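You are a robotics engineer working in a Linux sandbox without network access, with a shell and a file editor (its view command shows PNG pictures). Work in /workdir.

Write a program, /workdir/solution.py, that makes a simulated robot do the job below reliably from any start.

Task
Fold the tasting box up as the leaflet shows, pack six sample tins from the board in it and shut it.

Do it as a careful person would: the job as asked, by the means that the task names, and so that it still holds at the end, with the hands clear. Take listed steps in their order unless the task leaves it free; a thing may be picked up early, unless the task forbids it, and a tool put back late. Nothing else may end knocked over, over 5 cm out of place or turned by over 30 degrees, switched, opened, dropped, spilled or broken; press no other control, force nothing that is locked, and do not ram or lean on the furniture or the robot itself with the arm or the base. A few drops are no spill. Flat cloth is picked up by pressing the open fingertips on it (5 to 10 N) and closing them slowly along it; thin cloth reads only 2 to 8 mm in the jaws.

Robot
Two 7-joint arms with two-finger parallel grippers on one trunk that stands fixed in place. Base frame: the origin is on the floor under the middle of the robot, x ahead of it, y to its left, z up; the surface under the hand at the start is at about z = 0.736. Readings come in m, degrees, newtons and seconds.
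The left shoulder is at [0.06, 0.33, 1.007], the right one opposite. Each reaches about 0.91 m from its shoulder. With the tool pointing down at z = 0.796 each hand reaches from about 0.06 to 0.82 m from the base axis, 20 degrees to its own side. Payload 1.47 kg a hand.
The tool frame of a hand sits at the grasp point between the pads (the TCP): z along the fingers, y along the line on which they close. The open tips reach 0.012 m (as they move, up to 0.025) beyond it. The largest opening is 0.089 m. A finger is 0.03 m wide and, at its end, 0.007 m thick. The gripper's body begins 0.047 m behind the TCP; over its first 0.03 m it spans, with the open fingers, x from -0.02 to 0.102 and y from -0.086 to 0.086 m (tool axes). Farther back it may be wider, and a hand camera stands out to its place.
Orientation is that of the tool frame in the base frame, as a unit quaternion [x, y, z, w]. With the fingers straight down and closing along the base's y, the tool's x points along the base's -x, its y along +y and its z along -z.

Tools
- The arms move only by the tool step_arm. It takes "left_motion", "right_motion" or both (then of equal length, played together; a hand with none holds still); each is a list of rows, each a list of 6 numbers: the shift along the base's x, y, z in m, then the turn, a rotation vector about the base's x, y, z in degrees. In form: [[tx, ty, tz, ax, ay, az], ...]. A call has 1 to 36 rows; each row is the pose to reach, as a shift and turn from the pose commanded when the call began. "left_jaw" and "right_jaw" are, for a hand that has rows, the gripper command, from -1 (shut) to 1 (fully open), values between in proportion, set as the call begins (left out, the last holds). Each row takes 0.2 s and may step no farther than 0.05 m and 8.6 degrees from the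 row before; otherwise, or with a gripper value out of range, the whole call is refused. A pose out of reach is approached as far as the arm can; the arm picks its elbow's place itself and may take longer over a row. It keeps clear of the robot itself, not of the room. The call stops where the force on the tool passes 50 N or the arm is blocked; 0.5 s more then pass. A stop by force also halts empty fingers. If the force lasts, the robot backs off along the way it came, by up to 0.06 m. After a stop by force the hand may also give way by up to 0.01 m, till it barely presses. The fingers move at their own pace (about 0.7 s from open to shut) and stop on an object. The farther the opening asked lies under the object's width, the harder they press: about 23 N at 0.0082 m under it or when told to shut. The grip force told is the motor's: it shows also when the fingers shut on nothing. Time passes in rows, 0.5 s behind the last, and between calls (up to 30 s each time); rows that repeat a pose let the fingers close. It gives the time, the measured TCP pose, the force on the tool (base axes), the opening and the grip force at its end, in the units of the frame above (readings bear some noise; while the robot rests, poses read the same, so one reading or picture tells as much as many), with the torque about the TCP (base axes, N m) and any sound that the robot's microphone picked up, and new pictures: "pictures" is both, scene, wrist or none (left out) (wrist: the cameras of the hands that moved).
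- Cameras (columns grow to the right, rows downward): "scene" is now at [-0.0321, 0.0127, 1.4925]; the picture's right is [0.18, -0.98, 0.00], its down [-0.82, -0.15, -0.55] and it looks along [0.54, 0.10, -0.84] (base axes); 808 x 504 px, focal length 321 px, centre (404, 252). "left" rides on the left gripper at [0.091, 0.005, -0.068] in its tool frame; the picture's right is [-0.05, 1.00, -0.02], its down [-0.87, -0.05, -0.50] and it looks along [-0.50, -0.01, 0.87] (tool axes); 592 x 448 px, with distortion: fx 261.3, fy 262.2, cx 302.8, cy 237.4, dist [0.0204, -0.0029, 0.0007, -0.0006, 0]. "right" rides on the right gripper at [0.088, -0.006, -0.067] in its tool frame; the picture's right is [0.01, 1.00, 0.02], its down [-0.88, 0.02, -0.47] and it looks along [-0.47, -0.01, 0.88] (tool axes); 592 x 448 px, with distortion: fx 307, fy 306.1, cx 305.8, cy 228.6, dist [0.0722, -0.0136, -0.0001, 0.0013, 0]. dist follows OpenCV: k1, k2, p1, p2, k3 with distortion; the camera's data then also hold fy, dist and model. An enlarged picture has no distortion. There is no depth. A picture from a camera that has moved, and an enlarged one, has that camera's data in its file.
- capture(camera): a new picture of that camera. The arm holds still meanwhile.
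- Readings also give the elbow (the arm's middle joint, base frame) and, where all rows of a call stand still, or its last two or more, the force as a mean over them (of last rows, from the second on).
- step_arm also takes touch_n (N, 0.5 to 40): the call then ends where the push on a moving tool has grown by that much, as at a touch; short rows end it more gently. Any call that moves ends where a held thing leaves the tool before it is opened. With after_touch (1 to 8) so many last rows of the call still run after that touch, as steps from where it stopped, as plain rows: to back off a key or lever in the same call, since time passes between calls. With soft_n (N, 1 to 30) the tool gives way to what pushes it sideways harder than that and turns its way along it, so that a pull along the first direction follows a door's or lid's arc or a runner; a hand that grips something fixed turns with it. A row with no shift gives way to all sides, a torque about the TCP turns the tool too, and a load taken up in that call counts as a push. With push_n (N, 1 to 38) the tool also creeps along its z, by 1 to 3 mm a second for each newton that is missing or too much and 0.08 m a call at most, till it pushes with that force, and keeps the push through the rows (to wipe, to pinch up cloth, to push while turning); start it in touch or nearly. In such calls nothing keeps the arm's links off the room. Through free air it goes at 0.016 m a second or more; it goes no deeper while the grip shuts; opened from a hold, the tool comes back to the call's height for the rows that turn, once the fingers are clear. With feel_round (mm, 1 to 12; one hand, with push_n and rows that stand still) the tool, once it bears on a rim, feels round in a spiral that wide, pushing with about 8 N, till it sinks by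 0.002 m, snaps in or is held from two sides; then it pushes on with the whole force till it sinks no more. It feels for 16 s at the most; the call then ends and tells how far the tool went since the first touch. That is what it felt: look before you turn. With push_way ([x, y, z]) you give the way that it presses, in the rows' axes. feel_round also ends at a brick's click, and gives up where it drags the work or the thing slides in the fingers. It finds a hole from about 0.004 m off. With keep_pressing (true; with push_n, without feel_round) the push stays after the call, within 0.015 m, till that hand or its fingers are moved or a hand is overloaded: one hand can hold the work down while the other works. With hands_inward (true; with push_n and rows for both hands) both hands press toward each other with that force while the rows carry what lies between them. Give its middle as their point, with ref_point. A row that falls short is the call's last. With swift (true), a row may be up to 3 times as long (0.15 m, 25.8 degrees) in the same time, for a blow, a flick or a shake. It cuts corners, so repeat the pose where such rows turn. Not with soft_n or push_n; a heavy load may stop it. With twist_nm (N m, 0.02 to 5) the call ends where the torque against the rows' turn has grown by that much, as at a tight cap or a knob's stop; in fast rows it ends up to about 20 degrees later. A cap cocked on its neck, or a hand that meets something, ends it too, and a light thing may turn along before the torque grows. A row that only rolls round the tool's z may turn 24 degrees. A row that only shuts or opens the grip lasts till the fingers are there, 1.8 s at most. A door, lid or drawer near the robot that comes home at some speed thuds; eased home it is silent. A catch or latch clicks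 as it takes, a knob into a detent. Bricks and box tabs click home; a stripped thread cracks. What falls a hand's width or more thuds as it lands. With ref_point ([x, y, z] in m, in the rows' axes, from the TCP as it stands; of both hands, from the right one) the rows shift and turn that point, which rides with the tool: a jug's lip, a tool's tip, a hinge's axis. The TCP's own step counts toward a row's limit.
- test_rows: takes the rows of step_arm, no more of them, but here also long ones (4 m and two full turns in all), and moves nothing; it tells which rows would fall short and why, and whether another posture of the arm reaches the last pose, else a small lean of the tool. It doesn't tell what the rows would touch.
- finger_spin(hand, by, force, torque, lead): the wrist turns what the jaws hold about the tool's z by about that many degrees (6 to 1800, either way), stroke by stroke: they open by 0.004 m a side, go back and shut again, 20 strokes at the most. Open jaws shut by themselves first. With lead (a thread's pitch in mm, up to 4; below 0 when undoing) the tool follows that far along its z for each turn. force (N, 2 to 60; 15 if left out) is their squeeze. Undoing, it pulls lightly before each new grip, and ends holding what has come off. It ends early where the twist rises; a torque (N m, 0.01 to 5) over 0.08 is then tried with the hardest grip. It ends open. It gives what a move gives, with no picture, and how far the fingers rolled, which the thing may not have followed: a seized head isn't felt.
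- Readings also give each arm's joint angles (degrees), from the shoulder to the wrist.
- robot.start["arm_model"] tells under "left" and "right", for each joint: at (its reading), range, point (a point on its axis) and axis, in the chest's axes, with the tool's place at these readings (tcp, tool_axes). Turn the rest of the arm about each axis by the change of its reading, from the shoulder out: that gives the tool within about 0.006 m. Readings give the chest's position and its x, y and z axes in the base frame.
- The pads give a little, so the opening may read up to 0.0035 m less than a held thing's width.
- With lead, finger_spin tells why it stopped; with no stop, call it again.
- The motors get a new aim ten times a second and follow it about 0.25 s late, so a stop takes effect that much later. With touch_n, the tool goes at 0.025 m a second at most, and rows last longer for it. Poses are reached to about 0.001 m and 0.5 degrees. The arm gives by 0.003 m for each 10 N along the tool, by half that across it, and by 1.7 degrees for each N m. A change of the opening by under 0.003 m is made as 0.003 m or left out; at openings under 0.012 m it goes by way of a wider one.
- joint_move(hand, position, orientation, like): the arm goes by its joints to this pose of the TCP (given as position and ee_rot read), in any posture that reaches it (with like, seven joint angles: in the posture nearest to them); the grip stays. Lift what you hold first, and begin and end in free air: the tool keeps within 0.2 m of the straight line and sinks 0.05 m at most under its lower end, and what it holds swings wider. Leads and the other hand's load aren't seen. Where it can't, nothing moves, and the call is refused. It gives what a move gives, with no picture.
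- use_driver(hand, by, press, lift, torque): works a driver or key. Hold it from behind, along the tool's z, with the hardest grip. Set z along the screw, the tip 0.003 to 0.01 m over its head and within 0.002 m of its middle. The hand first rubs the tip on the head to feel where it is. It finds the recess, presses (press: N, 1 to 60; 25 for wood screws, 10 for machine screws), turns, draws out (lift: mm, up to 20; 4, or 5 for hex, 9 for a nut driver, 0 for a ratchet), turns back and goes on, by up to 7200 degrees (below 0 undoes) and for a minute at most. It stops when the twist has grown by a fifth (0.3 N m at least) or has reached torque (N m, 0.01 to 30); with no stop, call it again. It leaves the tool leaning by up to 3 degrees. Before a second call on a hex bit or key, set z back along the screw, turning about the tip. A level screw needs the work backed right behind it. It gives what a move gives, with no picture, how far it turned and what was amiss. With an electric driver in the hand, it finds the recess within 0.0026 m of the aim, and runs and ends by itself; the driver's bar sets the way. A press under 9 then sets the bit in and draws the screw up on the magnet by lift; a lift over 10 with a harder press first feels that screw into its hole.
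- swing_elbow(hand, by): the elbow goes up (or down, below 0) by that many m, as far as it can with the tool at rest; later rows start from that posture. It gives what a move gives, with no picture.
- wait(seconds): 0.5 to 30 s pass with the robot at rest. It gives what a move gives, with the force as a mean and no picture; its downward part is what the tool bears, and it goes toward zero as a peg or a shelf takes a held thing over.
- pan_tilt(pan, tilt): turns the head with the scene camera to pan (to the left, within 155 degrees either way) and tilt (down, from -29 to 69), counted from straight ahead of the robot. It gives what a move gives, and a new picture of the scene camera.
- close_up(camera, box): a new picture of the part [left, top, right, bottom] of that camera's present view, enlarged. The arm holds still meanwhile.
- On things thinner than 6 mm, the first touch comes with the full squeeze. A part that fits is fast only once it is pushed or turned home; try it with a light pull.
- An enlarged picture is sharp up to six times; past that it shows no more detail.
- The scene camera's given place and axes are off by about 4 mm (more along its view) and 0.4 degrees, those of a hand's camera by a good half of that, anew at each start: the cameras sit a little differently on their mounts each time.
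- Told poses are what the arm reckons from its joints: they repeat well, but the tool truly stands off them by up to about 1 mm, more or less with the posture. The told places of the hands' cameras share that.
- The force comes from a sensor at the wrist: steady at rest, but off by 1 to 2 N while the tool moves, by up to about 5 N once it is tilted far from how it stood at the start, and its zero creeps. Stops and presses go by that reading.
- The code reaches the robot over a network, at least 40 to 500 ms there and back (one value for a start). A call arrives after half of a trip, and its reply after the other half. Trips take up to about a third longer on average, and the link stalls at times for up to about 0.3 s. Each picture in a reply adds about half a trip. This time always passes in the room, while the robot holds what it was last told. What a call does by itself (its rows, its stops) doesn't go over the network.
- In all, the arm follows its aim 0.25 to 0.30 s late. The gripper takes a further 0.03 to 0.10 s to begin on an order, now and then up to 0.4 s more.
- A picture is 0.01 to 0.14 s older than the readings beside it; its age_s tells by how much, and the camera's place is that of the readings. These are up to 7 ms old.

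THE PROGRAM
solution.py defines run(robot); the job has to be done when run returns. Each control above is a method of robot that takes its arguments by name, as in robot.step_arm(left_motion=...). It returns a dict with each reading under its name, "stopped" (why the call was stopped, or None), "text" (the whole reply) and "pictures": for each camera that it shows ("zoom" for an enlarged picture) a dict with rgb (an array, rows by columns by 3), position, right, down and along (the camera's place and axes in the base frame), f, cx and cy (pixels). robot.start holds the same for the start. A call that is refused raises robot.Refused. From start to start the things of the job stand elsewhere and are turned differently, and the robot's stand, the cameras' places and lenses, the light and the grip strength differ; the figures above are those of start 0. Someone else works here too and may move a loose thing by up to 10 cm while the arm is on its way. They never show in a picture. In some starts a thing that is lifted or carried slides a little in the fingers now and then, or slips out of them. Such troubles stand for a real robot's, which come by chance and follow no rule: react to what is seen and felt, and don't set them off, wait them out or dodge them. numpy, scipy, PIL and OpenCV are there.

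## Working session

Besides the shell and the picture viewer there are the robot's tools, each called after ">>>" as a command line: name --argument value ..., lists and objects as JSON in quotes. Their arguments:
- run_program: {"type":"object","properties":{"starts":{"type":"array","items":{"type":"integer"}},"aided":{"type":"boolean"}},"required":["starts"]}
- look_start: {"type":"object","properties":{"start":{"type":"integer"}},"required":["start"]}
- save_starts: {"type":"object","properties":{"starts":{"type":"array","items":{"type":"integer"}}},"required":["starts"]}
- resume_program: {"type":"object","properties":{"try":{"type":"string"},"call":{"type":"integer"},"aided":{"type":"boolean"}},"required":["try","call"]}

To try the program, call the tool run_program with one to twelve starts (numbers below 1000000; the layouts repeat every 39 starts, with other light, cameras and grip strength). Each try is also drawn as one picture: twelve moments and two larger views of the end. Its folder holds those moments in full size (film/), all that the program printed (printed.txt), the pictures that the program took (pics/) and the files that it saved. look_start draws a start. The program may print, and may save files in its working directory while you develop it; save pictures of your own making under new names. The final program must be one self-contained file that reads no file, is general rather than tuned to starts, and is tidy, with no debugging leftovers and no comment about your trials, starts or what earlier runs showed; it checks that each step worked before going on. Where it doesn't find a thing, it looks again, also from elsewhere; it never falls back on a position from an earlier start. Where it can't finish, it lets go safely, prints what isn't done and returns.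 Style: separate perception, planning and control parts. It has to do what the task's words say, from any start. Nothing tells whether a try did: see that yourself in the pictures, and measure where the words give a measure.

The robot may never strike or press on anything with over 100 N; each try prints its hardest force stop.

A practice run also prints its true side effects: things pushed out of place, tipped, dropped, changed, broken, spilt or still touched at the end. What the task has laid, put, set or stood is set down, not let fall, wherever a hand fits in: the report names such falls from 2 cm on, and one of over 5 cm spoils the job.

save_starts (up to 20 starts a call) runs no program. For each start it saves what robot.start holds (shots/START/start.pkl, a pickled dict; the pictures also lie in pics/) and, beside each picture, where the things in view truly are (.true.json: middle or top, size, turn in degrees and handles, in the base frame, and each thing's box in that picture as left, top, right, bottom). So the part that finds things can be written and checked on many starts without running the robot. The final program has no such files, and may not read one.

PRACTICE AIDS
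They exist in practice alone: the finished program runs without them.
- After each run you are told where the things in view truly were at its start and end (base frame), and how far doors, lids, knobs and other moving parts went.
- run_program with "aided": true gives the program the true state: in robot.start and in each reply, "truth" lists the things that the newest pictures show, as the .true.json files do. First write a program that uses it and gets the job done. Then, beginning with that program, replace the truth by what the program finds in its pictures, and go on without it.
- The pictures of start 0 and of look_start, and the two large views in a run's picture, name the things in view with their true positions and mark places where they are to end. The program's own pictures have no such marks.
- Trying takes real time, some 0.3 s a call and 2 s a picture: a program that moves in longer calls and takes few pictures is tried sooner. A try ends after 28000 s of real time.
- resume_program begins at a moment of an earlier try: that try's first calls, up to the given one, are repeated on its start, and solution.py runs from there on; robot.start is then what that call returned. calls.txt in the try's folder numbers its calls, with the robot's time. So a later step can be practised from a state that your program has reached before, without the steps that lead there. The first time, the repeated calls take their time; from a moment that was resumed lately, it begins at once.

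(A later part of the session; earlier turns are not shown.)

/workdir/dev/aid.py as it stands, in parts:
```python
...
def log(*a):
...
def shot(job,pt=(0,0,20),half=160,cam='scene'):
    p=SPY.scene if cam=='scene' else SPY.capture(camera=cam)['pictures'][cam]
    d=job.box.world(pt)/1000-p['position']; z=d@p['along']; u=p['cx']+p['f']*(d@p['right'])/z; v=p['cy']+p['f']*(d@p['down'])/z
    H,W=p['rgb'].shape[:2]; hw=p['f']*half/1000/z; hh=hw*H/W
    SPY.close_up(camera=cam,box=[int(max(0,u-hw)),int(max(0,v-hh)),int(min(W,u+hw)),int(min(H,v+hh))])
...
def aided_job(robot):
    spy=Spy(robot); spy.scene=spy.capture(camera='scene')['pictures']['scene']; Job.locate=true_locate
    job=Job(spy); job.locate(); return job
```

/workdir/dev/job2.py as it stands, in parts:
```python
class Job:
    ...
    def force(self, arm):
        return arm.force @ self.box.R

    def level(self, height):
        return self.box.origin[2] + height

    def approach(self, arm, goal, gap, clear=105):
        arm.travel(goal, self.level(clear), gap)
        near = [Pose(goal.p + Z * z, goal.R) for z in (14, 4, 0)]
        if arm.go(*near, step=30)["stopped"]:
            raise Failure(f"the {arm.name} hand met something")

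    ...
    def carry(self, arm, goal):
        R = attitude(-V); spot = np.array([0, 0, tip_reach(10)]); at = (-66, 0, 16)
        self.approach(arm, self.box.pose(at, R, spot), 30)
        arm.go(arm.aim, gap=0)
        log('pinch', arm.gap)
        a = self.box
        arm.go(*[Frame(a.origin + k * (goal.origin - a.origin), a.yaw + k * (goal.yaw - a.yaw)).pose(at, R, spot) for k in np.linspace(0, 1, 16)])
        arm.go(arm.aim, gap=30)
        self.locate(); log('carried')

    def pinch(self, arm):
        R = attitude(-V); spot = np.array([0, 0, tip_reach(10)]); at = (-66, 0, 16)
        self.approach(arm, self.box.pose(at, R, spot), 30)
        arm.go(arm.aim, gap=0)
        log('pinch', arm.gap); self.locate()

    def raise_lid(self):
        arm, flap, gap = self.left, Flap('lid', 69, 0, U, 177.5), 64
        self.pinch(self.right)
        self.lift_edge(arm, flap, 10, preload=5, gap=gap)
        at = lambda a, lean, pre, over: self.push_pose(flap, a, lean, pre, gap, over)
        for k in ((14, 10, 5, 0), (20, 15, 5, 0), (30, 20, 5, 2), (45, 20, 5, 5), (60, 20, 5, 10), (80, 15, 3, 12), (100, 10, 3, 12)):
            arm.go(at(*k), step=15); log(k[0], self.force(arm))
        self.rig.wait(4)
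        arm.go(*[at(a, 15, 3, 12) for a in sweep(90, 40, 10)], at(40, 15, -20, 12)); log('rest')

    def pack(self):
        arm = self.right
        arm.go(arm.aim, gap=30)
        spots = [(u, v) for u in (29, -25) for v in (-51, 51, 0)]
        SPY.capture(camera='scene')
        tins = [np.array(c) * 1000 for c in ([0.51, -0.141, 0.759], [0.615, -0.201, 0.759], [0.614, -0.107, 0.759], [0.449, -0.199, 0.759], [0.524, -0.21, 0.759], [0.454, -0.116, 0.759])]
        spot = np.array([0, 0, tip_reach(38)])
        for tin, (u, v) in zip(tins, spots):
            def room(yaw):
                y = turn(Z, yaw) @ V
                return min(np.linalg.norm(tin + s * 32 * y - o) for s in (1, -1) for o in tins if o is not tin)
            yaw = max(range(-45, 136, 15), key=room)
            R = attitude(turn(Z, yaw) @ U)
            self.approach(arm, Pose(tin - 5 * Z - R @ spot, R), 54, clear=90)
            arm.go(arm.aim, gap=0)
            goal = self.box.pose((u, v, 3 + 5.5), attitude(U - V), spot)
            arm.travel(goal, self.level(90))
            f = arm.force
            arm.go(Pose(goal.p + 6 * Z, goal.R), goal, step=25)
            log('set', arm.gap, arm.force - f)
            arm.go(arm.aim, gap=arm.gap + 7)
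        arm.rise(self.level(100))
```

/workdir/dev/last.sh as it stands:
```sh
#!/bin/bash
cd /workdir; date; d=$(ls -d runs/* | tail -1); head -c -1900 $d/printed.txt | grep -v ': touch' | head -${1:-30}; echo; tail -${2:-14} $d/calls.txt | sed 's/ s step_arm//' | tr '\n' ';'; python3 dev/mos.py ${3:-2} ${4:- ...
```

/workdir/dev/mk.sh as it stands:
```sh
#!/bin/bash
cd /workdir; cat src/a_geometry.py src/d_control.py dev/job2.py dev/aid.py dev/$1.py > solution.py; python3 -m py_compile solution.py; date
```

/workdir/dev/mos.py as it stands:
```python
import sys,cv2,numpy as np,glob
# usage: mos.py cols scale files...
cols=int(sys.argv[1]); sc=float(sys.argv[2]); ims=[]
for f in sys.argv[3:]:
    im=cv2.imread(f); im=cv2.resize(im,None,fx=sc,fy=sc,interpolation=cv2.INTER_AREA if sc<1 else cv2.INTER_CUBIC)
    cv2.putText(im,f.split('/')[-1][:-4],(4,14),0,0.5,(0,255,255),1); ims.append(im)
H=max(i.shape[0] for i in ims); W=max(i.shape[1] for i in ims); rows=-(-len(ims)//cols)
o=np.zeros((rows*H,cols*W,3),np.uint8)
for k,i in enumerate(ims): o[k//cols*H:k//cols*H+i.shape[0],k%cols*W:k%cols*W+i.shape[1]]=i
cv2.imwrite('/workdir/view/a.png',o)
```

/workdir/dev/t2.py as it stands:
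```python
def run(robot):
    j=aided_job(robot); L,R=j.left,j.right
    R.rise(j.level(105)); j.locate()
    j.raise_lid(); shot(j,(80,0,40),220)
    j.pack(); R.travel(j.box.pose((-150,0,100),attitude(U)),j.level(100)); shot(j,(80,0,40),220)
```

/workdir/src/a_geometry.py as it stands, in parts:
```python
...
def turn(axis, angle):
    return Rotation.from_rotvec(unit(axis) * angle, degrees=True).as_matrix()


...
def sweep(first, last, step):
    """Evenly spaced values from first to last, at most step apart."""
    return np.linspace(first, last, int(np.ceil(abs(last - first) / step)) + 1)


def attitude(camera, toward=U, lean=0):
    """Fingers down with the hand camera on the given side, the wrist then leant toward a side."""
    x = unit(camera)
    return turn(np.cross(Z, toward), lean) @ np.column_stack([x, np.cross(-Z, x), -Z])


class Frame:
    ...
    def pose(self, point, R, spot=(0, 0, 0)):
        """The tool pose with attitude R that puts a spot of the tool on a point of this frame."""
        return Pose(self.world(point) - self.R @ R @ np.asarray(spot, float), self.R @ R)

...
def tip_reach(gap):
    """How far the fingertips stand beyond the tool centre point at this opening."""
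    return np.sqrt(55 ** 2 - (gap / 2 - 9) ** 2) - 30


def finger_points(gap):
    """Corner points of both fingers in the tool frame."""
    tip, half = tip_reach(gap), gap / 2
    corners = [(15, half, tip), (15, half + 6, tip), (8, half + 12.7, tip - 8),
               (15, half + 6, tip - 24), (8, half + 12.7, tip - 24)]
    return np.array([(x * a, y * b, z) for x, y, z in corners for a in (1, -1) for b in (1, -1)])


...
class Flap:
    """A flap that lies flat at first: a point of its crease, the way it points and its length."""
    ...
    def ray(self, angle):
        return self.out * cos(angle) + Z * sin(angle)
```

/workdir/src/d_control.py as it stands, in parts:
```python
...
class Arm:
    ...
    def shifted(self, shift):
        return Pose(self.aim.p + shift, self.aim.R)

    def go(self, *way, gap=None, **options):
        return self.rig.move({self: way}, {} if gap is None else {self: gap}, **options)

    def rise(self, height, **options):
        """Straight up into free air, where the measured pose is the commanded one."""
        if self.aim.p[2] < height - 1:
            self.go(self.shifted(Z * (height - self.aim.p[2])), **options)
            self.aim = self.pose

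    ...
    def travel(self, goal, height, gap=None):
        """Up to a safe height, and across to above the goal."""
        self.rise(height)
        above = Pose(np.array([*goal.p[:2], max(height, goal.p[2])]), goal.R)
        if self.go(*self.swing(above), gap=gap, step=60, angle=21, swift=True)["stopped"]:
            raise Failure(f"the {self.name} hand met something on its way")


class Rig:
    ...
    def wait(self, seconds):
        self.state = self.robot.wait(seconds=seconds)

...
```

>>> resume_program --try "036_start17" --call 131 --aided true

```text
start 17: the program ran to its end; ended at 375 s after 73 calls; force stops 0; side effects: none; picture: runs/037_start17/film.png
truly, at the start (base frame, m): tasting box middle [0.501, 0.084, 0.74], turned -85.0 degrees; sample tin middle [0.51, -0.141, 0.759], turned -31.0 degrees; tasting box inside top [0.503, 0.084, 0.741], turned -85.0 degrees; sample tin middle [0.615, -0.201, 0.759], turned 136.0 degrees; sample tin middle [0.614, -0.107, 0.759], turned -89.0 degrees; sample tin middle [0.449, -0.199, 0.759], turned 122.0 degrees; sample tin middle [0.524, -0.21, 0.759], turned -144.0 degrees; sample tin middle [0.454, -0.116, 0.759], turned 71.0 degrees; tasting box front wall middle [0.408, 0.075, 0.74], turned to -0.0 degrees (shut 90.0, open 0.0); board middle [0.527, -0.163, 0.744], turned -84.0 degrees; tasting box wall top middle [0.381, 0.073, 0.74], turned to -0.0 degrees (shut 90.0, open 0.0); tasting box left front ear middle [0.397, 0.185, 0.74], turned to -0.0 degrees (shut 90.0, open 0.0); tasting box left side middle [0.492, 0.194, 0.74], turned to 0.0 degrees (shut 90.0, open 0.0); tasting box inner wall middle [0.354, 0.071, 0.74], turned to 0.0 degrees (shut 90.0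, open 0.0); tasting box back wall middle [0.594, 0.092, 0.74], turned to -0.0 degrees (shut 90.0, open 0.0); tasting box right front ear middle [0.416, -0.035, 0.74], turned to -0.0 degrees (shut 90.0, open 0.0)
truly, at the end (base frame, m): tasting box middle [0.487, 0.083, 0.74], turned -2.0 degrees; sample tin middle [0.539, 0.112, 0.752], turned 57.0 degrees; tasting box inside top [0.487, 0.085, 0.741], turned -2.0 degrees; sample tin middle [0.436, 0.115, 0.752], turned 134.0 degrees; sample tin middle [0.489, 0.112, 0.752], turned -120.0 degrees; sample tin middle [0.539, 0.057, 0.752], turned 135.0 degrees; sample tin middle [0.435, 0.06, 0.752], turned -55.0 degrees; sample tin middle [0.487, 0.061, 0.752], turned 159.0 degrees; tasting box lid flap middle [0.495, 0.317, 0.791], turned to 96.2 degrees (shut 90.0, open 0.0); tasting box wall top middle [0.485, 0.017, 0.788], turned to 87.4 degrees (shut 90.0, open 0.0); tasting box front wall middle [0.485, 0.014, 0.764], turned to 89.4 degrees (shut 90.0, open 0.0); tasting box inner wall middle [0.485, 0.021, 0.765], turned to 91.7 degrees (shut 90.0, open 0.0); tasting box left front ear middle [0.428, 0.019, 0.763], turned to 89.6 degrees (shut 90.0, open 0.0); tasting box lid middle [0.493, 0.262, 0.757], turned to 14.9 degrees (shut 90.0, open 0.0); tasting box left lid wing middle [0.413, 0.263, 0.775], turned to 95.5 degrees (shut 90.0, open 0.0); board middle [0.527, -0.163, 0.744], turned -84.0 degrees
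truly, parts that move: tasting box front wall turns from 90 (shut) to 0 (open) degrees: -0 at the start, -0 to 90 on the way, 89.4 at the end; tasting box wall top turns from 90 (shut) to 0 (open) degrees: -0 at the start, -0 to 89.7 on the way, 87.4 at the end; tasting box left front ear turns from 90 (shut) to 0 (open) degrees: -0 at the start, -0 to 89.6 on the way, 89.6 at the end; tasting box left side turns from 90 (shut) to 0 (open) degrees: 0 at the start, 0 to 91.6 on the way, 91 at the end; tasting box inner wall turns from 90 (shut) to 0 (open) degrees: 0 at the start, 0 to 92 on the way, 91.7 at the end; tasting box back wall turns from 90 (shut) to 0 (open) degrees: -0 at the start, -0.5 to 3.3 on the way, -0 at the end; tasting box right front ear turns from 90 (shut) to 0 (open) degrees: -0 at the start, -0 to -0 on the way, -0 at the end; tasting box right side turns from 90 (shut) to 0 (open) degrees: 90.4 at the start, 90.4 to 91.7 on the way, 90.8 at the end
277 pinch 9.6  Lw=96 Lbe=84 lid flap=96 Rbe=84 Rw=95 Ls=92 top=89 in=92 fw=90 Lfe=90 Rs=92 box(0.487, 0.084, -1.0, 0)
282 seat [253.7   0.5   0.6] [1.9 3.7 6.6] 
284 lift [241.3   0.5  31. ] [ 3.7 -0.8  0.3]  lid=6 box(0.487, 0.082, -1.0, 0)
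284 14 [ 2.5  0.4 -0.2]  lid=8
285 20 [2.1 0.4 0. ]  lid=11
286 30 [2.8 0.3 0.5]  lid=19 box(0.488, 0.082, -1.0, 0)
288 45 [1.4 0.4 0.4]  lid=39 box(0.487, 0.083, -1.0, 0)
289 60 [-0.4  0.7 -0.8]  box(0.487, 0.085, -1.0, 0)
290 80 [-0.8  0.2 -0.1]  box(0.487, 0.084, -1.0, 0)
  > left hand out of reach, approached as far as the arm can: row 3 (row 3: the arm would meet the other arm; short by 0.012 m and 1.0 degrees)
291 100 [-0.9  0.5  0. ] 
298 rest  lid=14
309 set 36.8 [-0.2  0.7  2. ]  top=87
322 set 36.0 [0.7 0.2 2.4]  box(0.488, 0.083, -1.0, 0)
335 set 36.8 [-0.3 -0.6  2.7]  box(0.486, 0.084, -2.0, 0)
349 set 36.4 [0.5 0.7 1.6] 
361 set 36.8 [-0.1  0.4  0. ]  Rs=91 box(0.488, 0.083, -2.0, 0)
371 set 36.4 [-0.5  0.   2. ]  box(0.487, 0.083, -2.0, 0)
```

```bash
cd /workdir && dev/last.sh 8 4 2 0.8
```

```text
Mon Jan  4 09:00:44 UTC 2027

201 371.9;202 373.1;203 374.5;204 374.6 s close_up;
```

View /workdir/view/a.png

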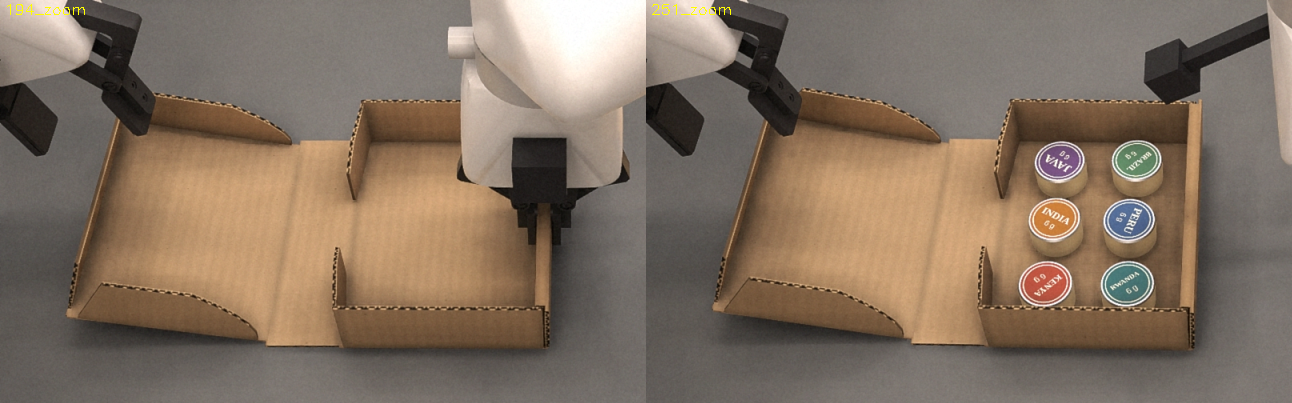

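```bash
cd /workdir
python3 - <<'E'
s=open('dev/job2.py').read()
i=s.index("    def raise_lid(self):"); k=s.index("    def pack(self):")
s=s[:i]+'''    def lid_pose(self, wall, lid, along, lean, off=0):
        R, spot = attitude(-V, U, lean), np.array([0, 0, tip_reach(0)])
        fingers = (finger_points(0) - spot) @ R.T
        flap = Flap('back wall', 69, 0, U, 48.3)
        slope = max(wall + lid, 90 - lean)
        normal = flap.ray(slope + 90)
        end = flap.crease + flap.length * flap.ray(wall) + 127.7 * flap.ray(wall + lid)
        return self.box.pose(end - (127.7 - along) * flap.ray(slope) - normal * ((fingers @ normal).max() + 1.5 + off), R, spot)

    def brace(self):
        arm = self.right
        R, spot = attitude(-V, -U, 45), np.array([0, 0, tip_reach(0)])
        reach = ((finger_points(0) - spot) @ R.T @ U).max()
        self.approach(arm, self.box.pose((-78 - reach, 0, 38), R, spot), 0)
        arm.go(self.box.pose((-70.5 - reach, 0, 38), R, spot))

    def raise_lid(self):
        arm = self.left
        self.pinch(self.right)
        spot = np.array([0, 0, tip_reach(3)])
        R0 = turn(U, 5) @ attitude(U, U, 25)
        hinge, grip = np.array([69, 0, 1.5]), np.array([188, 80, 17])
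        at = lambda a: self.box.pose(hinge + turn(-V, a) @ (grip - hinge), turn(-V, a) @ R0, spot)
        self.approach(arm, at(0), 24)
        arm.go(arm.aim, gap=0); log('wing', arm.gap)
        arm.go(*[at(a) for a in sweep(0, 56, 7)]); log('up', self.force(arm))
        arm.go(*[at(a) for a in sweep(56, 26, 7)])
        arm.go(arm.aim, gap=24)
        arm.go(arm.shifted(-45 * arm.aim.R[:, 2])); log('free')
        self.right.go(self.right.aim, gap=30)
        self.locate()
        self.brace()
        arm.travel(self.lid_pose(20, 0, 105, 45, 25), self.level(170), 0)
        arm.go(self.lid_pose(18, 0, 105, 45, 15), *[self.lid_pose(a, np.interp(a, [25, 45], [0, 10]), 105, 45) for a in sweep(18, 92, 7)], step=30)
        log('upright', self.force(arm))
        self.rig.wait(4)
        arm.go(*[self.lid_pose(a, np.interp(a, [50, 90], [0, 10]), 105, 45) for a in sweep(85, 40, 9)]); log('rest')

    def shut(self):
        arm = self.left
        self.locate()
        arm.go(*[self.lid_pose(a, np.interp(a, [50, 90], [0, 8]), 105, 45) for a in sweep(45, 90, 7)])
        arm.go(self.lid_pose(90, 12, 65, 45), step=15); log('slid', self.force(arm))
        arm.go(*[self.lid_pose(90, a, 62 + a / 5, np.interp(a, [15, 70], [45, 15])) for a in sweep(15, 55, 6)]); log(55, self.force(arm))
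        for a in (65, 72, 80, 90, 93):
            arm.go(self.lid_pose(90, a, 62 + a / 5, 15), step=4); log(a, self.force(arm))
            if a in (65, 80): shot(self, (0, 0, 40), 150)
        self.rig.wait(6)
        arm.rise(self.level(150)); log('free'); shot(self, (0, 0, 40), 150)

'''+s[k:]
open('dev/job2.py','w').write(s)
open('dev/t2.py','w').write('''def run(robot):
    j=aided_job(robot); L,R=j.left,j.right
    R.rise(j.level(105)); j.locate()
    j.raise_lid(); shot(j,(80,0,40),220)
    j.shut()
''')
E
dev/mk.sh t2
```

```text
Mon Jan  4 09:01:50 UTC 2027
```

>>> resume_program --try "036_start17" --call 131 --aided true

```text
start 17: the program ran to its end; ended at 327 s after 37 calls; force stops 0; side effects: none; picture: runs/038_start17/film.png
truly, at the start (base frame, m): tasting box middle [0.501, 0.084, 0.74], turned -85.0 degrees; sample tin middle [0.51, -0.141, 0.759], turned -31.0 degrees; tasting box inside top [0.503, 0.084, 0.741], turned -85.0 degrees; sample tin middle [0.615, -0.201, 0.759], turned 136.0 degrees; sample tin middle [0.614, -0.107, 0.759], turned -89.0 degrees; sample tin middle [0.449, -0.199, 0.759], turned 122.0 degrees; sample tin middle [0.524, -0.21, 0.759], turned -144.0 degrees; sample tin middle [0.454, -0.116, 0.759], turned 71.0 degrees; tasting box front wall middle [0.408, 0.075, 0.74], turned to -0.0 degrees (shut 90.0, open 0.0); board middle [0.527, -0.163, 0.744], turned -84.0 degrees; tasting box wall top middle [0.381, 0.073, 0.74], turned to -0.0 degrees (shut 90.0, open 0.0); tasting box left front ear middle [0.397, 0.185, 0.74], turned to -0.0 degrees (shut 90.0, open 0.0); tasting box left side middle [0.492, 0.194, 0.74], turned to 0.0 degrees (shut 90.0, open 0.0); tasting box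 inner wall middle [0.354, 0.071, 0.74], turned to 0.0 degrees (shut 90.0, open 0.0); tasting box back wall middle [0.594, 0.092, 0.74], turned to -0.0 degrees (shut 90.0, open 0.0); tasting box right front ear middle [0.416, -0.035, 0.74], turned to -0.0 degrees (shut 90.0, open 0.0)
truly, at the end (base frame, m): tasting box middle [0.487, 0.086, 0.74], turned -1.0 degrees; sample tin middle [0.51, -0.141, 0.759], turned -31.0 degrees; tasting box inside top [0.487, 0.088, 0.741], turned -1.0 degrees; sample tin middle [0.449, -0.199, 0.759], turned 122.0 degrees; sample tin middle [0.454, -0.116, 0.759], turned 71.0 degrees; tasting box wall top middle [0.486, 0.02, 0.788], turned to 86.8 degrees (shut 90.0, open 0.0); tasting box front wall middle [0.486, 0.017, 0.764], turned to 89.4 degrees (shut 90.0, open 0.0); tasting box inner wall middle [0.486, 0.024, 0.765], turned to 92.4 degrees (shut 90.0, open 0.0); tasting box left front ear middle [0.429, 0.021, 0.764], turned to 89.6 degrees (shut 90.0, open 0.0); tasting box left side middle [0.401, 0.088, 0.764], turned to 90.3 degrees (shut 90.0, open 0.0); tasting box right side middle [0.574, 0.084, 0.764], turned to 90.4 degrees (shut 90.0, open 0.0); tasting box left back ear middle [0.429, 0.156, 0.764], turned to 83.6 degrees (shut 90.0, open 0.0); tasting box right back ear middle [0.548, 0.153, 0.764], turned to 83.8 degrees (shut 90.0, open 0.0); board middle [0.527, -0.163, 0.744], turned -84.0 degrees; tasting box back wall middle [0.489, 0.178, 0.746], turned to 14.8 degrees (shut 90.0, open 0.0); tasting box lid middle [0.491, 0.264, 0.768], turned to -0.8 degrees (shut 90.0, open 0.0)
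truly, parts that move: tasting box front wall turns from 90 (shut) to 0 (open) degrees: -0 at the start, -0 to 90.5 on the way, 89.4 at the end; tasting box wall top turns from 90 (shut) to 0 (open) degrees: -0 at the start, -0 to 88.5 on the way, 86.8 at the end; tasting box left front ear turns from 90 (shut) to 0 (open) degrees: -0 at the start, -0 to 89.6 on the way, 89.6 at the end; tasting box left side turns from 90 (shut) to 0 (open) degrees: 0 at the start, 0 to 91.6 on the way, 90.3 at the end; tasting box inner wall turns from 90 (shut) to 0 (open) degrees: 0 at the start, 0 to 92.4 on the way, 92.4 at the end; tasting box back wall turns from 90 (shut) to 0 (open) degrees: -0 at the start, -0.1 to 49.8 on the way, 14.8 at the end; tasting box right front ear turns from 90 (shut) to 0 (open) degrees: -0 at the start, -0 to -0 on the way, -0 at the end; tasting box left lid wing turns from 90 (shut) to 0 (open) degrees: 95.6 at the start, 94.9 to 95.6 on the way, 94.9 at the end
276 pinch 9.6  Lw=96 Lbe=84 lid flap=96 Rw=95 Ls=92 top=88 fw=90 box(0.487, 0.085, -1.0, 0)
281 wing 2.8 
284 up [ 2.5  1.7 -0.7]  lid=5 bw=50 Lbe=87 Ls=90 fw=90 box(0.488, 0.084, -1.0, 1)
288 free  lid=-0 bw=16 Lbe=84 fw=90 box(0.487, 0.085, -1.0, 0)
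300 upright [-0.5  0.5  0.1]  bw=15 top=87 box(0.487, 0.086, -1.0, 0)
306 rest 
310 slid [-0.7  0.6  0.1]  in=92 Lfe=90 Rs=90 Rbe=84
312 55 [-0.6  0.3 -0.2] 
315 65 [-0.4  0.2  0.1] 
316 72 [-0.6  0.5 -0.2] 
317 80 [-0.5  0.5 -0.1] 
319 90 [-0.4  0.4 -0.1] 
320 93 [-0.5  0.6 -0.2] 
327 free
```

```bash
cd /workdir && dev/last.sh 8 20 2 0.8
```

```text
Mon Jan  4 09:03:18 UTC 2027

149 293.8;150 294.5;151 296.1;152 300.1;153 304.7 s wait;154 306.5;155 306.6 s close_up;156 308.8;157 310.0;158 312.5;159 314.7;160 314.7 s close_up;161 316.0;162 317.2;163 317.2 s close_up;164 318.7;165 319.5;166 326.0 s wait;167 327.0;168 327.1 s close_up;
```

View /workdir/view/a.png

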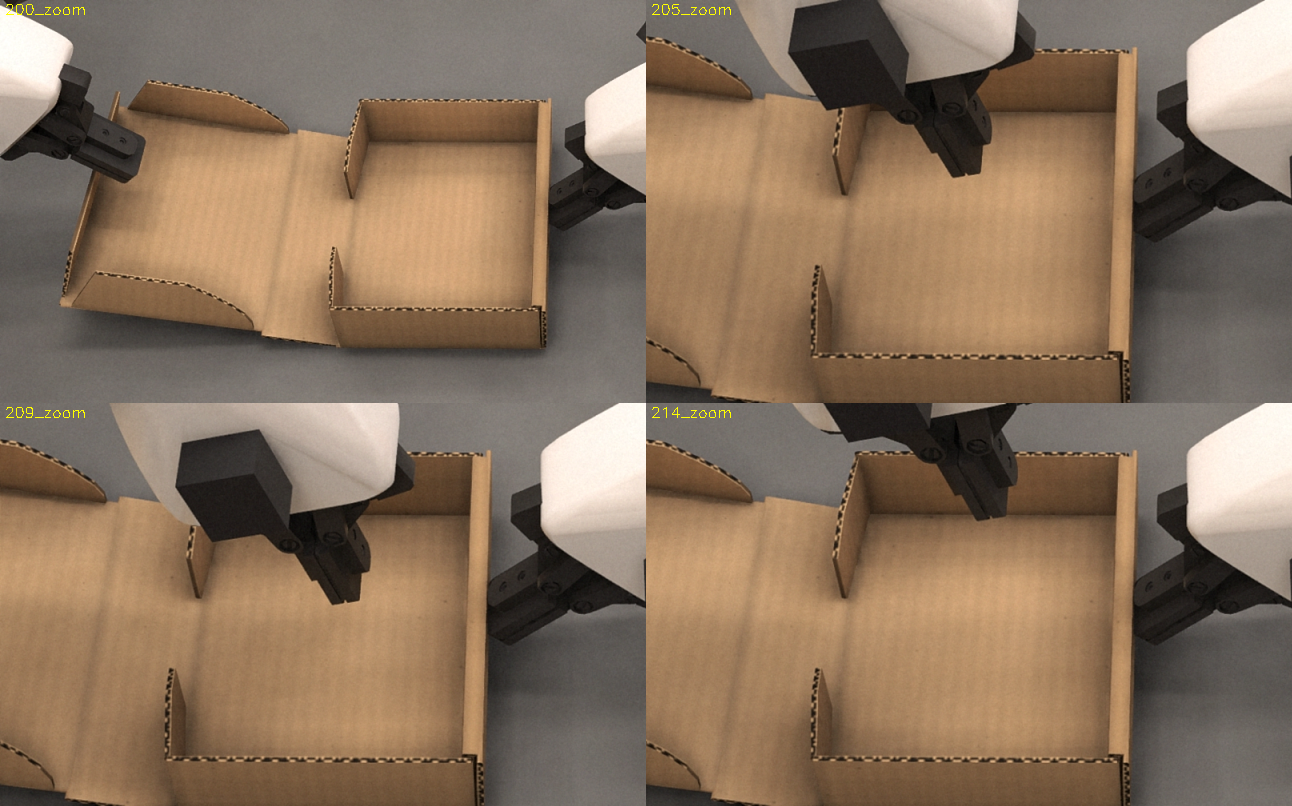

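```bash
cd /workdir && python3 - <<'E'
s=open('dev/job2.py').read()
s=s.replace("R0 = turn(U, 5) @ attitude(U, U, 25)","R0 = turn(U, 5) @ attitude(-U, U, 45)").replace("np.array([188, 80, 17])","np.array([178, 79.5, 21])")
s=s.replace("for a in sweep(0, 56, 7)]); log","for a in sweep(0, 68, 7)], *[at(68)] * 8); log").replace("sweep(56, 26, 7)","sweep(68, 30, 7)")
s=s.replace("spot = np.array([0, 0, tip_reach(10)]); at = (-66, 0, 16)\n        self.approach(arm, self.box.pose(at, R, spot), 30)\n        arm.go(arm.aim, gap=0)\n        log('pinch', arm.gap); self","spot = np.array([0, 0, tip_reach(10)]); at = (-66, -20, 16)\n        self.approach(arm, self.box.pose(at, R, spot), 30)\n        arm.go(arm.aim, gap=0)\n        log('pinch', arm.gap); self")
s=s.replace("self.lid_pose(20, 0, 105, 45, 25)","self.lid_pose(20, 0, 127, 45, 25)").replace("arm.go(self.lid_pose(18, 0, 105, 45, 15),","arm.go(self.lid_pose(13, 0, 127, 45, 15),").replace("sweep(18, 92, 7)","sweep(13, 92, 7)")
open('dev/job2.py','w').write(s)
E
dev/mk.sh t2
```

```text
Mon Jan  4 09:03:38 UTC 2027
```

>>> resume_program --try "036_start17" --call 131 --aided true

```text
start 17: the program ran to its end; ended at 328 s after 37 calls; force stops 1, the hardest at 61 N; side effects: taster front is still touched; taster lid is still touched; picture: runs/039_start17/film.png
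truly, at the start (base frame, m): tasting box middle [0.501, 0.084, 0.74], turned -85.0 degrees; sample tin middle [0.51, -0.141, 0.759], turned -31.0 degrees; tasting box inside top [0.503, 0.084, 0.741], turned -85.0 degrees; sample tin middle [0.615, -0.201, 0.759], turned 136.0 degrees; sample tin middle [0.614, -0.107, 0.759], turned -89.0 degrees; sample tin middle [0.449, -0.199, 0.759], turned 122.0 degrees; sample tin middle [0.524, -0.21, 0.759], turned -144.0 degrees; sample tin middle [0.454, -0.116, 0.759], turned 71.0 degrees; tasting box front wall middle [0.408, 0.075, 0.74], turned to -0.0 degrees (shut 90.0, open 0.0); board middle [0.527, -0.163, 0.744], turned -84.0 degrees; tasting box wall top middle [0.381, 0.073, 0.74], turned to -0.0 degrees (shut 90.0, open 0.0); tasting box left front ear middle [0.397, 0.185, 0.74], turned to -0.0 degrees (shut 90.0, open 0.0); tasting box left side middle [0.492, 0.194, 0.74], turned to 0.0 degrees (shut 90.0, open 0.0); tasting box inner wall middle [0.354, 0.071, 0.74], turned to 0.0 degrees (shut 90.0, open 0.0); tasting box back wall middle [0.594, 0.092, 0.74], turned to -0.0 degrees (shut 90.0, open 0.0); tasting box right front ear middle [0.416, -0.035, 0.74], turned to -0.0 degrees (shut 90.0, open 0.0)
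truly, at the end (base frame, m): tasting box middle [0.491, 0.082, 0.74], turned -1.0 degrees; sample tin middle [0.51, -0.141, 0.759], turned -31.0 degrees; tasting box inside top [0.491, 0.084, 0.742], turned -1.0 degrees; sample tin middle [0.449, -0.199, 0.759], turned 122.0 degrees; sample tin middle [0.524, -0.21, 0.759], turned -144.0 degrees; sample tin middle [0.454, -0.116, 0.759], turned 71.0 degrees; tasting box wall top middle [0.489, 0.016, 0.788], turned to 94.0 degrees (shut 90.0, open 0.0); tasting box front wall middle [0.489, 0.013, 0.764], turned to 89.4 degrees (shut 90.0, open 0.0); tasting box inner wall middle [0.489, 0.02, 0.764], turned to 85.2 degrees (shut 90.0, open 0.0); tasting box lid flap middle [0.49, 0.052, 0.857], turned to 96.4 degrees (shut 90.0, open 0.0); tasting box lid middle [0.492, 0.111, 0.83], turned to 57.3 degrees (shut 90.0, open 0.0); tasting box left front ear middle [0.432, 0.017, 0.764], turned to 89.6 degrees (shut 90.0, open 0.0); tasting box left lid wing middle [0.411, 0.099, 0.819], turned to 94.7 degrees (shut 90.0, open 0.0); tasting box right lid wing middle [0.572, 0.095, 0.819], turned to 95.3 degrees (shut 90.0, open 0.0); tasting box left side middle [0.404, 0.084, 0.764], turned to 90.0 degrees (shut 90.0, open 0.0); tasting box right side middle [0.577, 0.08, 0.764], turned to 90.1 degrees (shut 90.0, open 0.0)
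truly, parts that move: tasting box front wall turns from 90 (shut) to 0 (open) degrees: -0 at the start, -0 to 90.3 on the way, 89.4 at the end; tasting box wall top turns from 90 (shut) to 0 (open) degrees: -0 at the start, -0 to 95 on the way, 94 at the end; tasting box left front ear turns from 90 (shut) to 0 (open) degrees: -0 at the start, -0 to 89.6 on the way, 89.6 at the end; tasting box left side turns from 90 (shut) to 0 (open) degrees: 0 at the start, 0 to 91.6 on the way, 90 at the end; tasting box inner wall turns from 90 (shut) to 0 (open) degrees: 0 at the start, 0 to 91.9 on the way, 85.2 at the end; tasting box back wall turns from 90 (shut) to 0 (open) degrees: -0 at the start, -0.1 to 90.6 on the way, 80.7 at the end; tasting box right front ear turns from 90 (shut) to 0 (open) degrees: -0 at the start, -0 to -0 on the way, -0 at the end; tasting box left lid wing turns from 90 (shut) to 0 (open) degrees: 95.6 at the start, 94.2 to 95.6 on the way, 94.7 at the end
276 pinch 9.6  Lw=96 Lbe=84 lid flap=96 Rw=95 Ls=92 top=88 fw=90 box(0.487, 0.085, -1.0, 0)
281 wing 2.8 
286 up [ 1.8  1.1 -0.2]  Lw=94 lid=5 bw=63 Lbe=88 Ls=90 fw=90 box(0.488, 0.083, -1.0, 1)
290 free  lid=0 bw=25 Lbe=85 box(0.487, 0.085, -1.0, 0)
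302 upright [1.  0.4 0.8]  lid=5 bw=76 Lbe=89 top=87 fw=89 box(0.487, 0.096, -1.0, 31)
308 rest  lid=1 bw=40 Lbe=86 box(0.486, 0.089, -1.0, 0)
312 slid [0.5 0.5 0.4]  lid=8 bw=90 Lbe=90 in=92 Lfe=90 Rs=90 box(0.486, 0.084, -1.0, 0)
314 55 [0.8 0.  0.6]  lid=54 box(0.486, 0.086, -1.0, 2)
316 65 [-0.   0.5  1.5]  lid=63 box(0.486, 0.084, -1.0, 0)
317 72 [0.2 0.2 0.9]  lid=71 box(0.486, 0.085, -1.0, 0)
318 80 [ 6.   7.3 20.6]  lid=72 box(0.488, 0.084, -1.0, 0)
320 90 [11.8 13.8 43. ]  top=95 in=85 box(0.49, 0.082, -1.0, 0)
  > stopped in row 1 (left hand): the force on the tool passed its limit at 61 N (the readings are from after the stop); the commanded pose is now the measured one
320 93 [0.6 1.4 4.6]  top=94 box(0.491, 0.082, -1.0, 0)
328 free  lid=57 bw=81
```

```bash
cd /workdir && dev/last.sh 8 20 2 0.8
```

```text
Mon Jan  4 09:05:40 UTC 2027

149 295.3;150 296.1;151 297.8;152 302.1;153 306.6 s wait;154 308.4;155 308.5 s close_up;156 310.7;157 311.9;158 314.1;159 315.5;160 315.6 s close_up;161 316.8;162 318.0;163 318.1 s close_up;164 319.5;165 320.4;166 326.9 s wait;167 327.9;168 328.0 s close_up;
```

View /workdir/view/a.png

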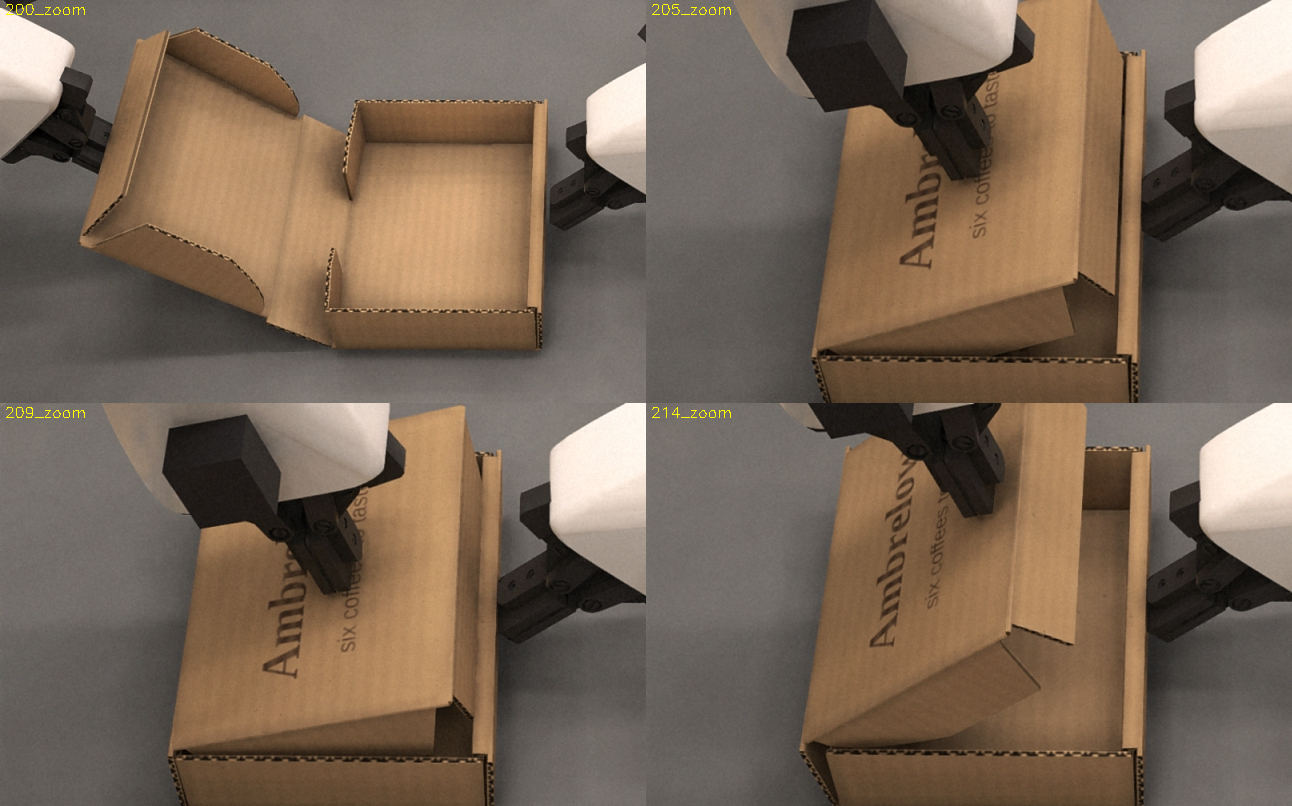

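```bash
cd /workdir
cat > dev/t2.py <<'E'
def run(robot):
    j=aided_job(robot); L,R=j.left,j.right
    for w,t in ((85,157),(85,162),(85,167),(89,172),(91,177),(91,180),(91,183)):
        L.go(j.lid_pose(w,t-w,75,15),step=4); log(w,t,j.force(L))
        if j.force(L)[2]>25: break
    shot(j,(0,0,40),150)
    L.rise(j.level(190)); log('free'); shot(j,(0,0,40),150)
    R.go(R.shifted(-30*V)); j.rig.wait(5); log('later')
E
dev/mk.sh t2
```

```text
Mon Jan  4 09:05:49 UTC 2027
```

>>> resume_program --try "039_start17" --call 159 --aided true

```text
start 17: the program ran to its end; ended at 328 s after 10 calls; force stops 0; side effects: none; picture: runs/040_start17/film.png
truly, at the start (base frame, m): tasting box middle [0.501, 0.084, 0.74], turned -85.0 degrees; sample tin middle [0.51, -0.141, 0.759], turned -31.0 degrees; tasting box inside top [0.503, 0.084, 0.741], turned -85.0 degrees; sample tin middle [0.615, -0.201, 0.759], turned 136.0 degrees; sample tin middle [0.614, -0.107, 0.759], turned -89.0 degrees; sample tin middle [0.449, -0.199, 0.759], turned 122.0 degrees; sample tin middle [0.524, -0.21, 0.759], turned -144.0 degrees; sample tin middle [0.454, -0.116, 0.759], turned 71.0 degrees; tasting box front wall middle [0.408, 0.075, 0.74], turned to -0.0 degrees (shut 90.0, open 0.0); board middle [0.527, -0.163, 0.744], turned -84.0 degrees; tasting box wall top middle [0.381, 0.073, 0.74], turned to -0.0 degrees (shut 90.0, open 0.0); tasting box left front ear middle [0.397, 0.185, 0.74], turned to -0.0 degrees (shut 90.0, open 0.0); tasting box left side middle [0.492, 0.194, 0.74], turned to 0.0 degrees (shut 90.0, open 0.0); tasting box inner wall middle [0.354, 0.071, 0.74], turned to 0.0 degrees (shut 90.0, open 0.0); tasting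 box back wall middle [0.594, 0.092, 0.74], turned to -0.0 degrees (shut 90.0, open 0.0); tasting box right front ear middle [0.416, -0.035, 0.74], turned to -0.0 degrees (shut 90.0, open 0.0)
truly, at the end (base frame, m): tasting box middle [0.487, 0.085, 0.74], turned -1.0 degrees; sample tin middle [0.51, -0.141, 0.759], turned -31.0 degrees; tasting box inside top [0.487, 0.087, 0.742], turned -1.0 degrees; sample tin middle [0.449, -0.199, 0.759], turned 122.0 degrees; sample tin middle [0.524, -0.21, 0.759], turned -144.0 degrees; sample tin middle [0.454, -0.116, 0.759], turned 71.0 degrees; tasting box wall top middle [0.486, 0.019, 0.788], turned to 87.4 degrees (shut 90.0, open 0.0); tasting box front wall middle [0.486, 0.016, 0.764], turned to 89.4 degrees (shut 90.0, open 0.0); tasting box inner wall middle [0.486, 0.023, 0.765], turned to 91.7 degrees (shut 90.0, open 0.0); tasting box left front ear middle [0.429, 0.021, 0.764], turned to 89.6 degrees (shut 90.0, open 0.0); tasting box lid flap middle [0.49, 0.182, 0.902], turned to 96.6 degrees (shut 90.0, open 0.0); tasting box lid middle [0.49, 0.195, 0.839], turned to 36.3 degrees (shut 90.0, open 0.0); board middle [0.527, -0.163, 0.744], turned -84.0 degrees; tasting box left lid wing middle [0.409, 0.179, 0.844], turned to 94.7 degrees (shut 90.0, open 0.0); tasting box right lid wing middle [0.57, 0.175, 0.844], turned to 95.3 degrees (shut 90.0, open 0.0); tasting box right side middle [0.574, 0.083, 0.764], turned to 90.1 degrees (shut 90.0, open 0.0)
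truly, parts that move: tasting box front wall turns from 90 (shut) to 0 (open) degrees: -0 at the start, -0 to 90.3 on the way, 89.4 at the end; tasting box wall top turns from 90 (shut) to 0 (open) degrees: -0 at the start, -0 to 88.5 on the way, 87.4 at the end; tasting box left front ear turns from 90 (shut) to 0 (open) degrees: -0 at the start, -0 to 89.6 on the way, 89.6 at the end; tasting box left side turns from 90 (shut) to 0 (open) degrees: 0 at the start, 0 to 91.6 on the way, 90 at the end; tasting box inner wall turns from 90 (shut) to 0 (open) degrees: 0 at the start, 0 to 91.7 on the way, 91.7 at the end; tasting box back wall turns from 90 (shut) to 0 (open) degrees: -0 at the start, -0.1 to 90.6 on the way, 90.6 at the end; tasting box right front ear turns from 90 (shut) to 0 (open) degrees: -0 at the start, -0 to -0 on the way, -0 at the end; tasting box left lid wing turns from 90 (shut) to 0 (open) degrees: 95.6 at the start, 94.2 to 95.6 on the way, 94.7 at the end
316 85 157 [-0.2  0.3  1.6]  top=87 lid=66 fw=89 lid flap=96 Lw=95 Rw=95 bw=90 Lbe=90 Ls=90 box(0.486, 0.085, -1.0, 0)
317 85 162 [-0.7  0.6  1.4]  lid=71
318 85 167 [ 2.6  5.6 14.1]  box(0.487, 0.084, -1.0, 0)
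319 89 172 [ 8.2  8.3 25.4]  box(0.488, 0.083, -1.0, 0)
321 free  lid=36 in=92 Lfe=90 Rs=90 box(0.487, 0.085, -1.0, 0)
328 later
```

```bash
cd /workdir && dev/last.sh 8 14 2 0.8
```

```text
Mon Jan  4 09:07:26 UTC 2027

156 310.7;157 311.9;158 314.1;159 315.5;160 315.6 s capture;161 316.4;162 317.4;163 318.4;164 319.4;165 319.5 s close_up;166 320.9;167 320.9 s close_up;168 321.9;169 327.5 s wait;
```

View /workdir/view/a.png

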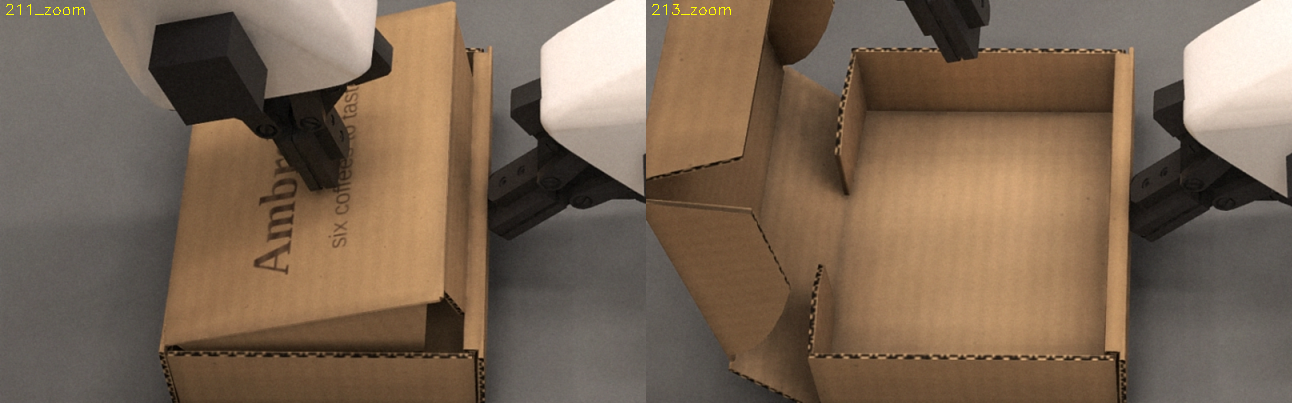

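```bash
cd /workdir && cat > dev/t2.py <<'E'
def run(robot):
    j=aided_job(robot); L,R=j.left,j.right
    def horn(u,z,lean):
        A=attitude(-V,-U,lean); return j.box.pose((u,0,z),A,[0,np.sign(A[:,1]@-U)*6,tip_reach(0)])
    L.go(j.lid_pose(90,65,75,30))
    R.go(horn(-84,54,45),horn(-68,54,45),horn(-68,48.5,45),step=6); log('horn',j.force(R))
    R.go(horn(-68,48.5,28)); log('turned',j.force(R))
    for t in (160,164,168):
        L.go(j.lid_pose(90,t-90,75,30),step=4); log(t,j.force(L),j.force(R))
    shot(j,(0,0,40),150)
    R.go(horn(-70,56,40),horn(-110,60,45),step=10)
    for t in (174,178,181,184,187):
        L.go(j.lid_pose(90,t-90,77,30),step=4); log(t,j.force(L))
        if j.force(L)[2]>20: break
    shot(j,(0,0,40),150)
    L.rise(j.level(190)); log('free'); shot(j,(0,0,40),150)
    j.rig.wait(5); log('later')
E
dev/mk.sh t2
```

```text
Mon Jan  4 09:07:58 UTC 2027
```

>>> resume_program --try "039_start17" --call 159 --aided true

```text
start 17: the program ran to its end; ended at 337 s after 18 calls; force stops 0; side effects: none; picture: runs/041_start17/film.png
truly, at the start (base frame, m): tasting box middle [0.501, 0.084, 0.74], turned -85.0 degrees; sample tin middle [0.51, -0.141, 0.759], turned -31.0 degrees; tasting box inside top [0.503, 0.084, 0.741], turned -85.0 degrees; sample tin middle [0.615, -0.201, 0.759], turned 136.0 degrees; sample tin middle [0.614, -0.107, 0.759], turned -89.0 degrees; sample tin middle [0.449, -0.199, 0.759], turned 122.0 degrees; sample tin middle [0.524, -0.21, 0.759], turned -144.0 degrees; sample tin middle [0.454, -0.116, 0.759], turned 71.0 degrees; tasting box front wall middle [0.408, 0.075, 0.74], turned to -0.0 degrees (shut 90.0, open 0.0); board middle [0.527, -0.163, 0.744], turned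 -84.0 degrees; tasting box wall top middle [0.381, 0.073, 0.74], turned to -0.0 degrees (shut 90.0, open 0.0); tasting box left front ear middle [0.397, 0.185, 0.74], turned to -0.0 degrees (shut 90.0, open 0.0); tasting box left side middle [0.492, 0.194, 0.74], turned to 0.0 degrees (shut 90.0, open 0.0); tasting box inner wall middle [0.354, 0.071, 0.74], turned to 0.0 degrees (shut 90.0, open 0.0); tasting box back wall middle [0.594, 0.092, 0.74], turned to -0.0 degrees (shut 90.0, open 0.0); tasting box right front ear middle [0.416, -0.035, 0.74], turned to -0.0 degrees (shut 90.0, open 0.0)
truly, at the end (base frame, m): tasting box middle [0.485, 0.077, 0.74], turned -1.0 degrees; sample tin middle [0.51, -0.141, 0.759], turned -31.0 degrees; tasting box inside top [0.485, 0.079, 0.741], turned -1.0 degrees; sample tin middle [0.615, -0.201, 0.759], turned 136.0 degrees; sample tin middle [0.614, -0.107, 0.759], turned -89.0 degrees; sample tin middle [0.449, -0.199, 0.759], turned 122.0 degrees; sample tin middle [0.524, -0.21, 0.759], turned -144.0 degrees; sample tin middle [0.454, -0.116, 0.759], turned 71.0 degrees; tasting box lid flap middle [0.486, 0.13, 0.896], turned to 96.3 degrees (shut 90.0, open 0.0); tasting box wall top middle [0.484, 0.011, 0.788], turned to 87.4 degrees (shut 90.0, open 0.0); tasting box front wall middle [0.484, 0.008, 0.764], turned to 89.4 degrees (shut 90.0, open 0.0); tasting box inner wall middle [0.484, 0.015, 0.765], turned to 91.7 degrees (shut 90.0, open 0.0); tasting box right front ear middle [0.541, 0.01, 0.764], turned to 89.6 degrees (shut 90.0, open 0.0); tasting box left front ear middle [0.427, 0.012, 0.764], turned to 89.6 degrees (shut 90.0, open 0.0); tasting box lid middle [0.487, 0.163, 0.84], turned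 to 51.9 degrees (shut 90.0, open 0.0); tasting box right lid wing middle [0.567, 0.143, 0.839], turned to 95.2 degrees (shut 90.0, open 0.0)
truly, parts that move: tasting box front wall turns from 90 (shut) to 0 (open) degrees: -0 at the start, -0 to 89.4 on the way, 89.4 at the end; tasting box wall top turns from 90 (shut) to 0 (open) degrees: -0 at the start, -0 to 87.4 on the way, 87.4 at the end; tasting box left front ear turns from 90 (shut) to 0 (open) degrees: -0 at the start, -0 to 89.6 on the way, 89.6 at the end; tasting box left side turns from 90 (shut) to 0 (open) degrees: 0 at the start, 0 to 0 on the way, 0 at the end; tasting box inner wall turns from 90 (shut) to 0 (open) degrees: 0 at the start, 0 to 91.9 on the way, 91.7 at the end; tasting box back wall turns from 90 (shut) to 0 (open) degrees: -0 at the start, -0 to 90.5 on the way, 90.5 at the end; tasting box right front ear turns from 90 (shut) to 0 (open) degrees: -0 at the start, -0 to 89.6 on the way, 89.6 at the end; tasting box lid turns from 90 (shut) to 0 (open) degrees: 63.2 at the start, 51.9 to 92.6 on the way, 51.9 at the end
319 horn [-0.7  0.1  3. ]  top=87 lid=65 fw=89 in=92 lid flap=98 Rfe=90 Lw=95 Rw=95 box(0.486, 0.084, -1.0, 0)
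320 turned [-0.3  0.8  3.8]  lid flap=105 box(0.486, 0.085, -1.0, 0)
321 160 [1.2 0.6 1.5] [-0.1  0.8  3.8]  lid=70
322 164 [0.8 0.8 2.5] [-0.1  0.5  3.5]  lid=73 lid flap=108 bw=90
323 168 [1.4 2.1 4.7] [-0.2  0.5  3.1]  lid=76 lid flap=113
326 174 [0.2 0.2 1.3]  lid=84 lid flap=96 Lfe=90 box(0.486, 0.082, -1.0, 0)
327 178 [0.1 0.6 1.3]  lid=88 box(0.486, 0.081, -1.0, 0)
328 181 [-0.7  0.4  1. ]  lid=91
329 184 [-0.7  1.3  3.8]  lid=93
330 187 [ 0.5  4.3 10.3] 
331 free  lid=52 box(0.485, 0.077, -1.0, 0)
337 later
```

```bash
cd /workdir && dev/last.sh 8 14 3 0.6
```

```text
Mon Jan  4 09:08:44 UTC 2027

164 321.0;165 322.0;166 323.0;167 323.1 s close_up;168 325.1;169 326.1;170 327.1;171 327.9;172 328.7;173 329.5;174 329.6 s close_up;175 331.0;176 331.1 s close_up;177 336.7 s wait;
```

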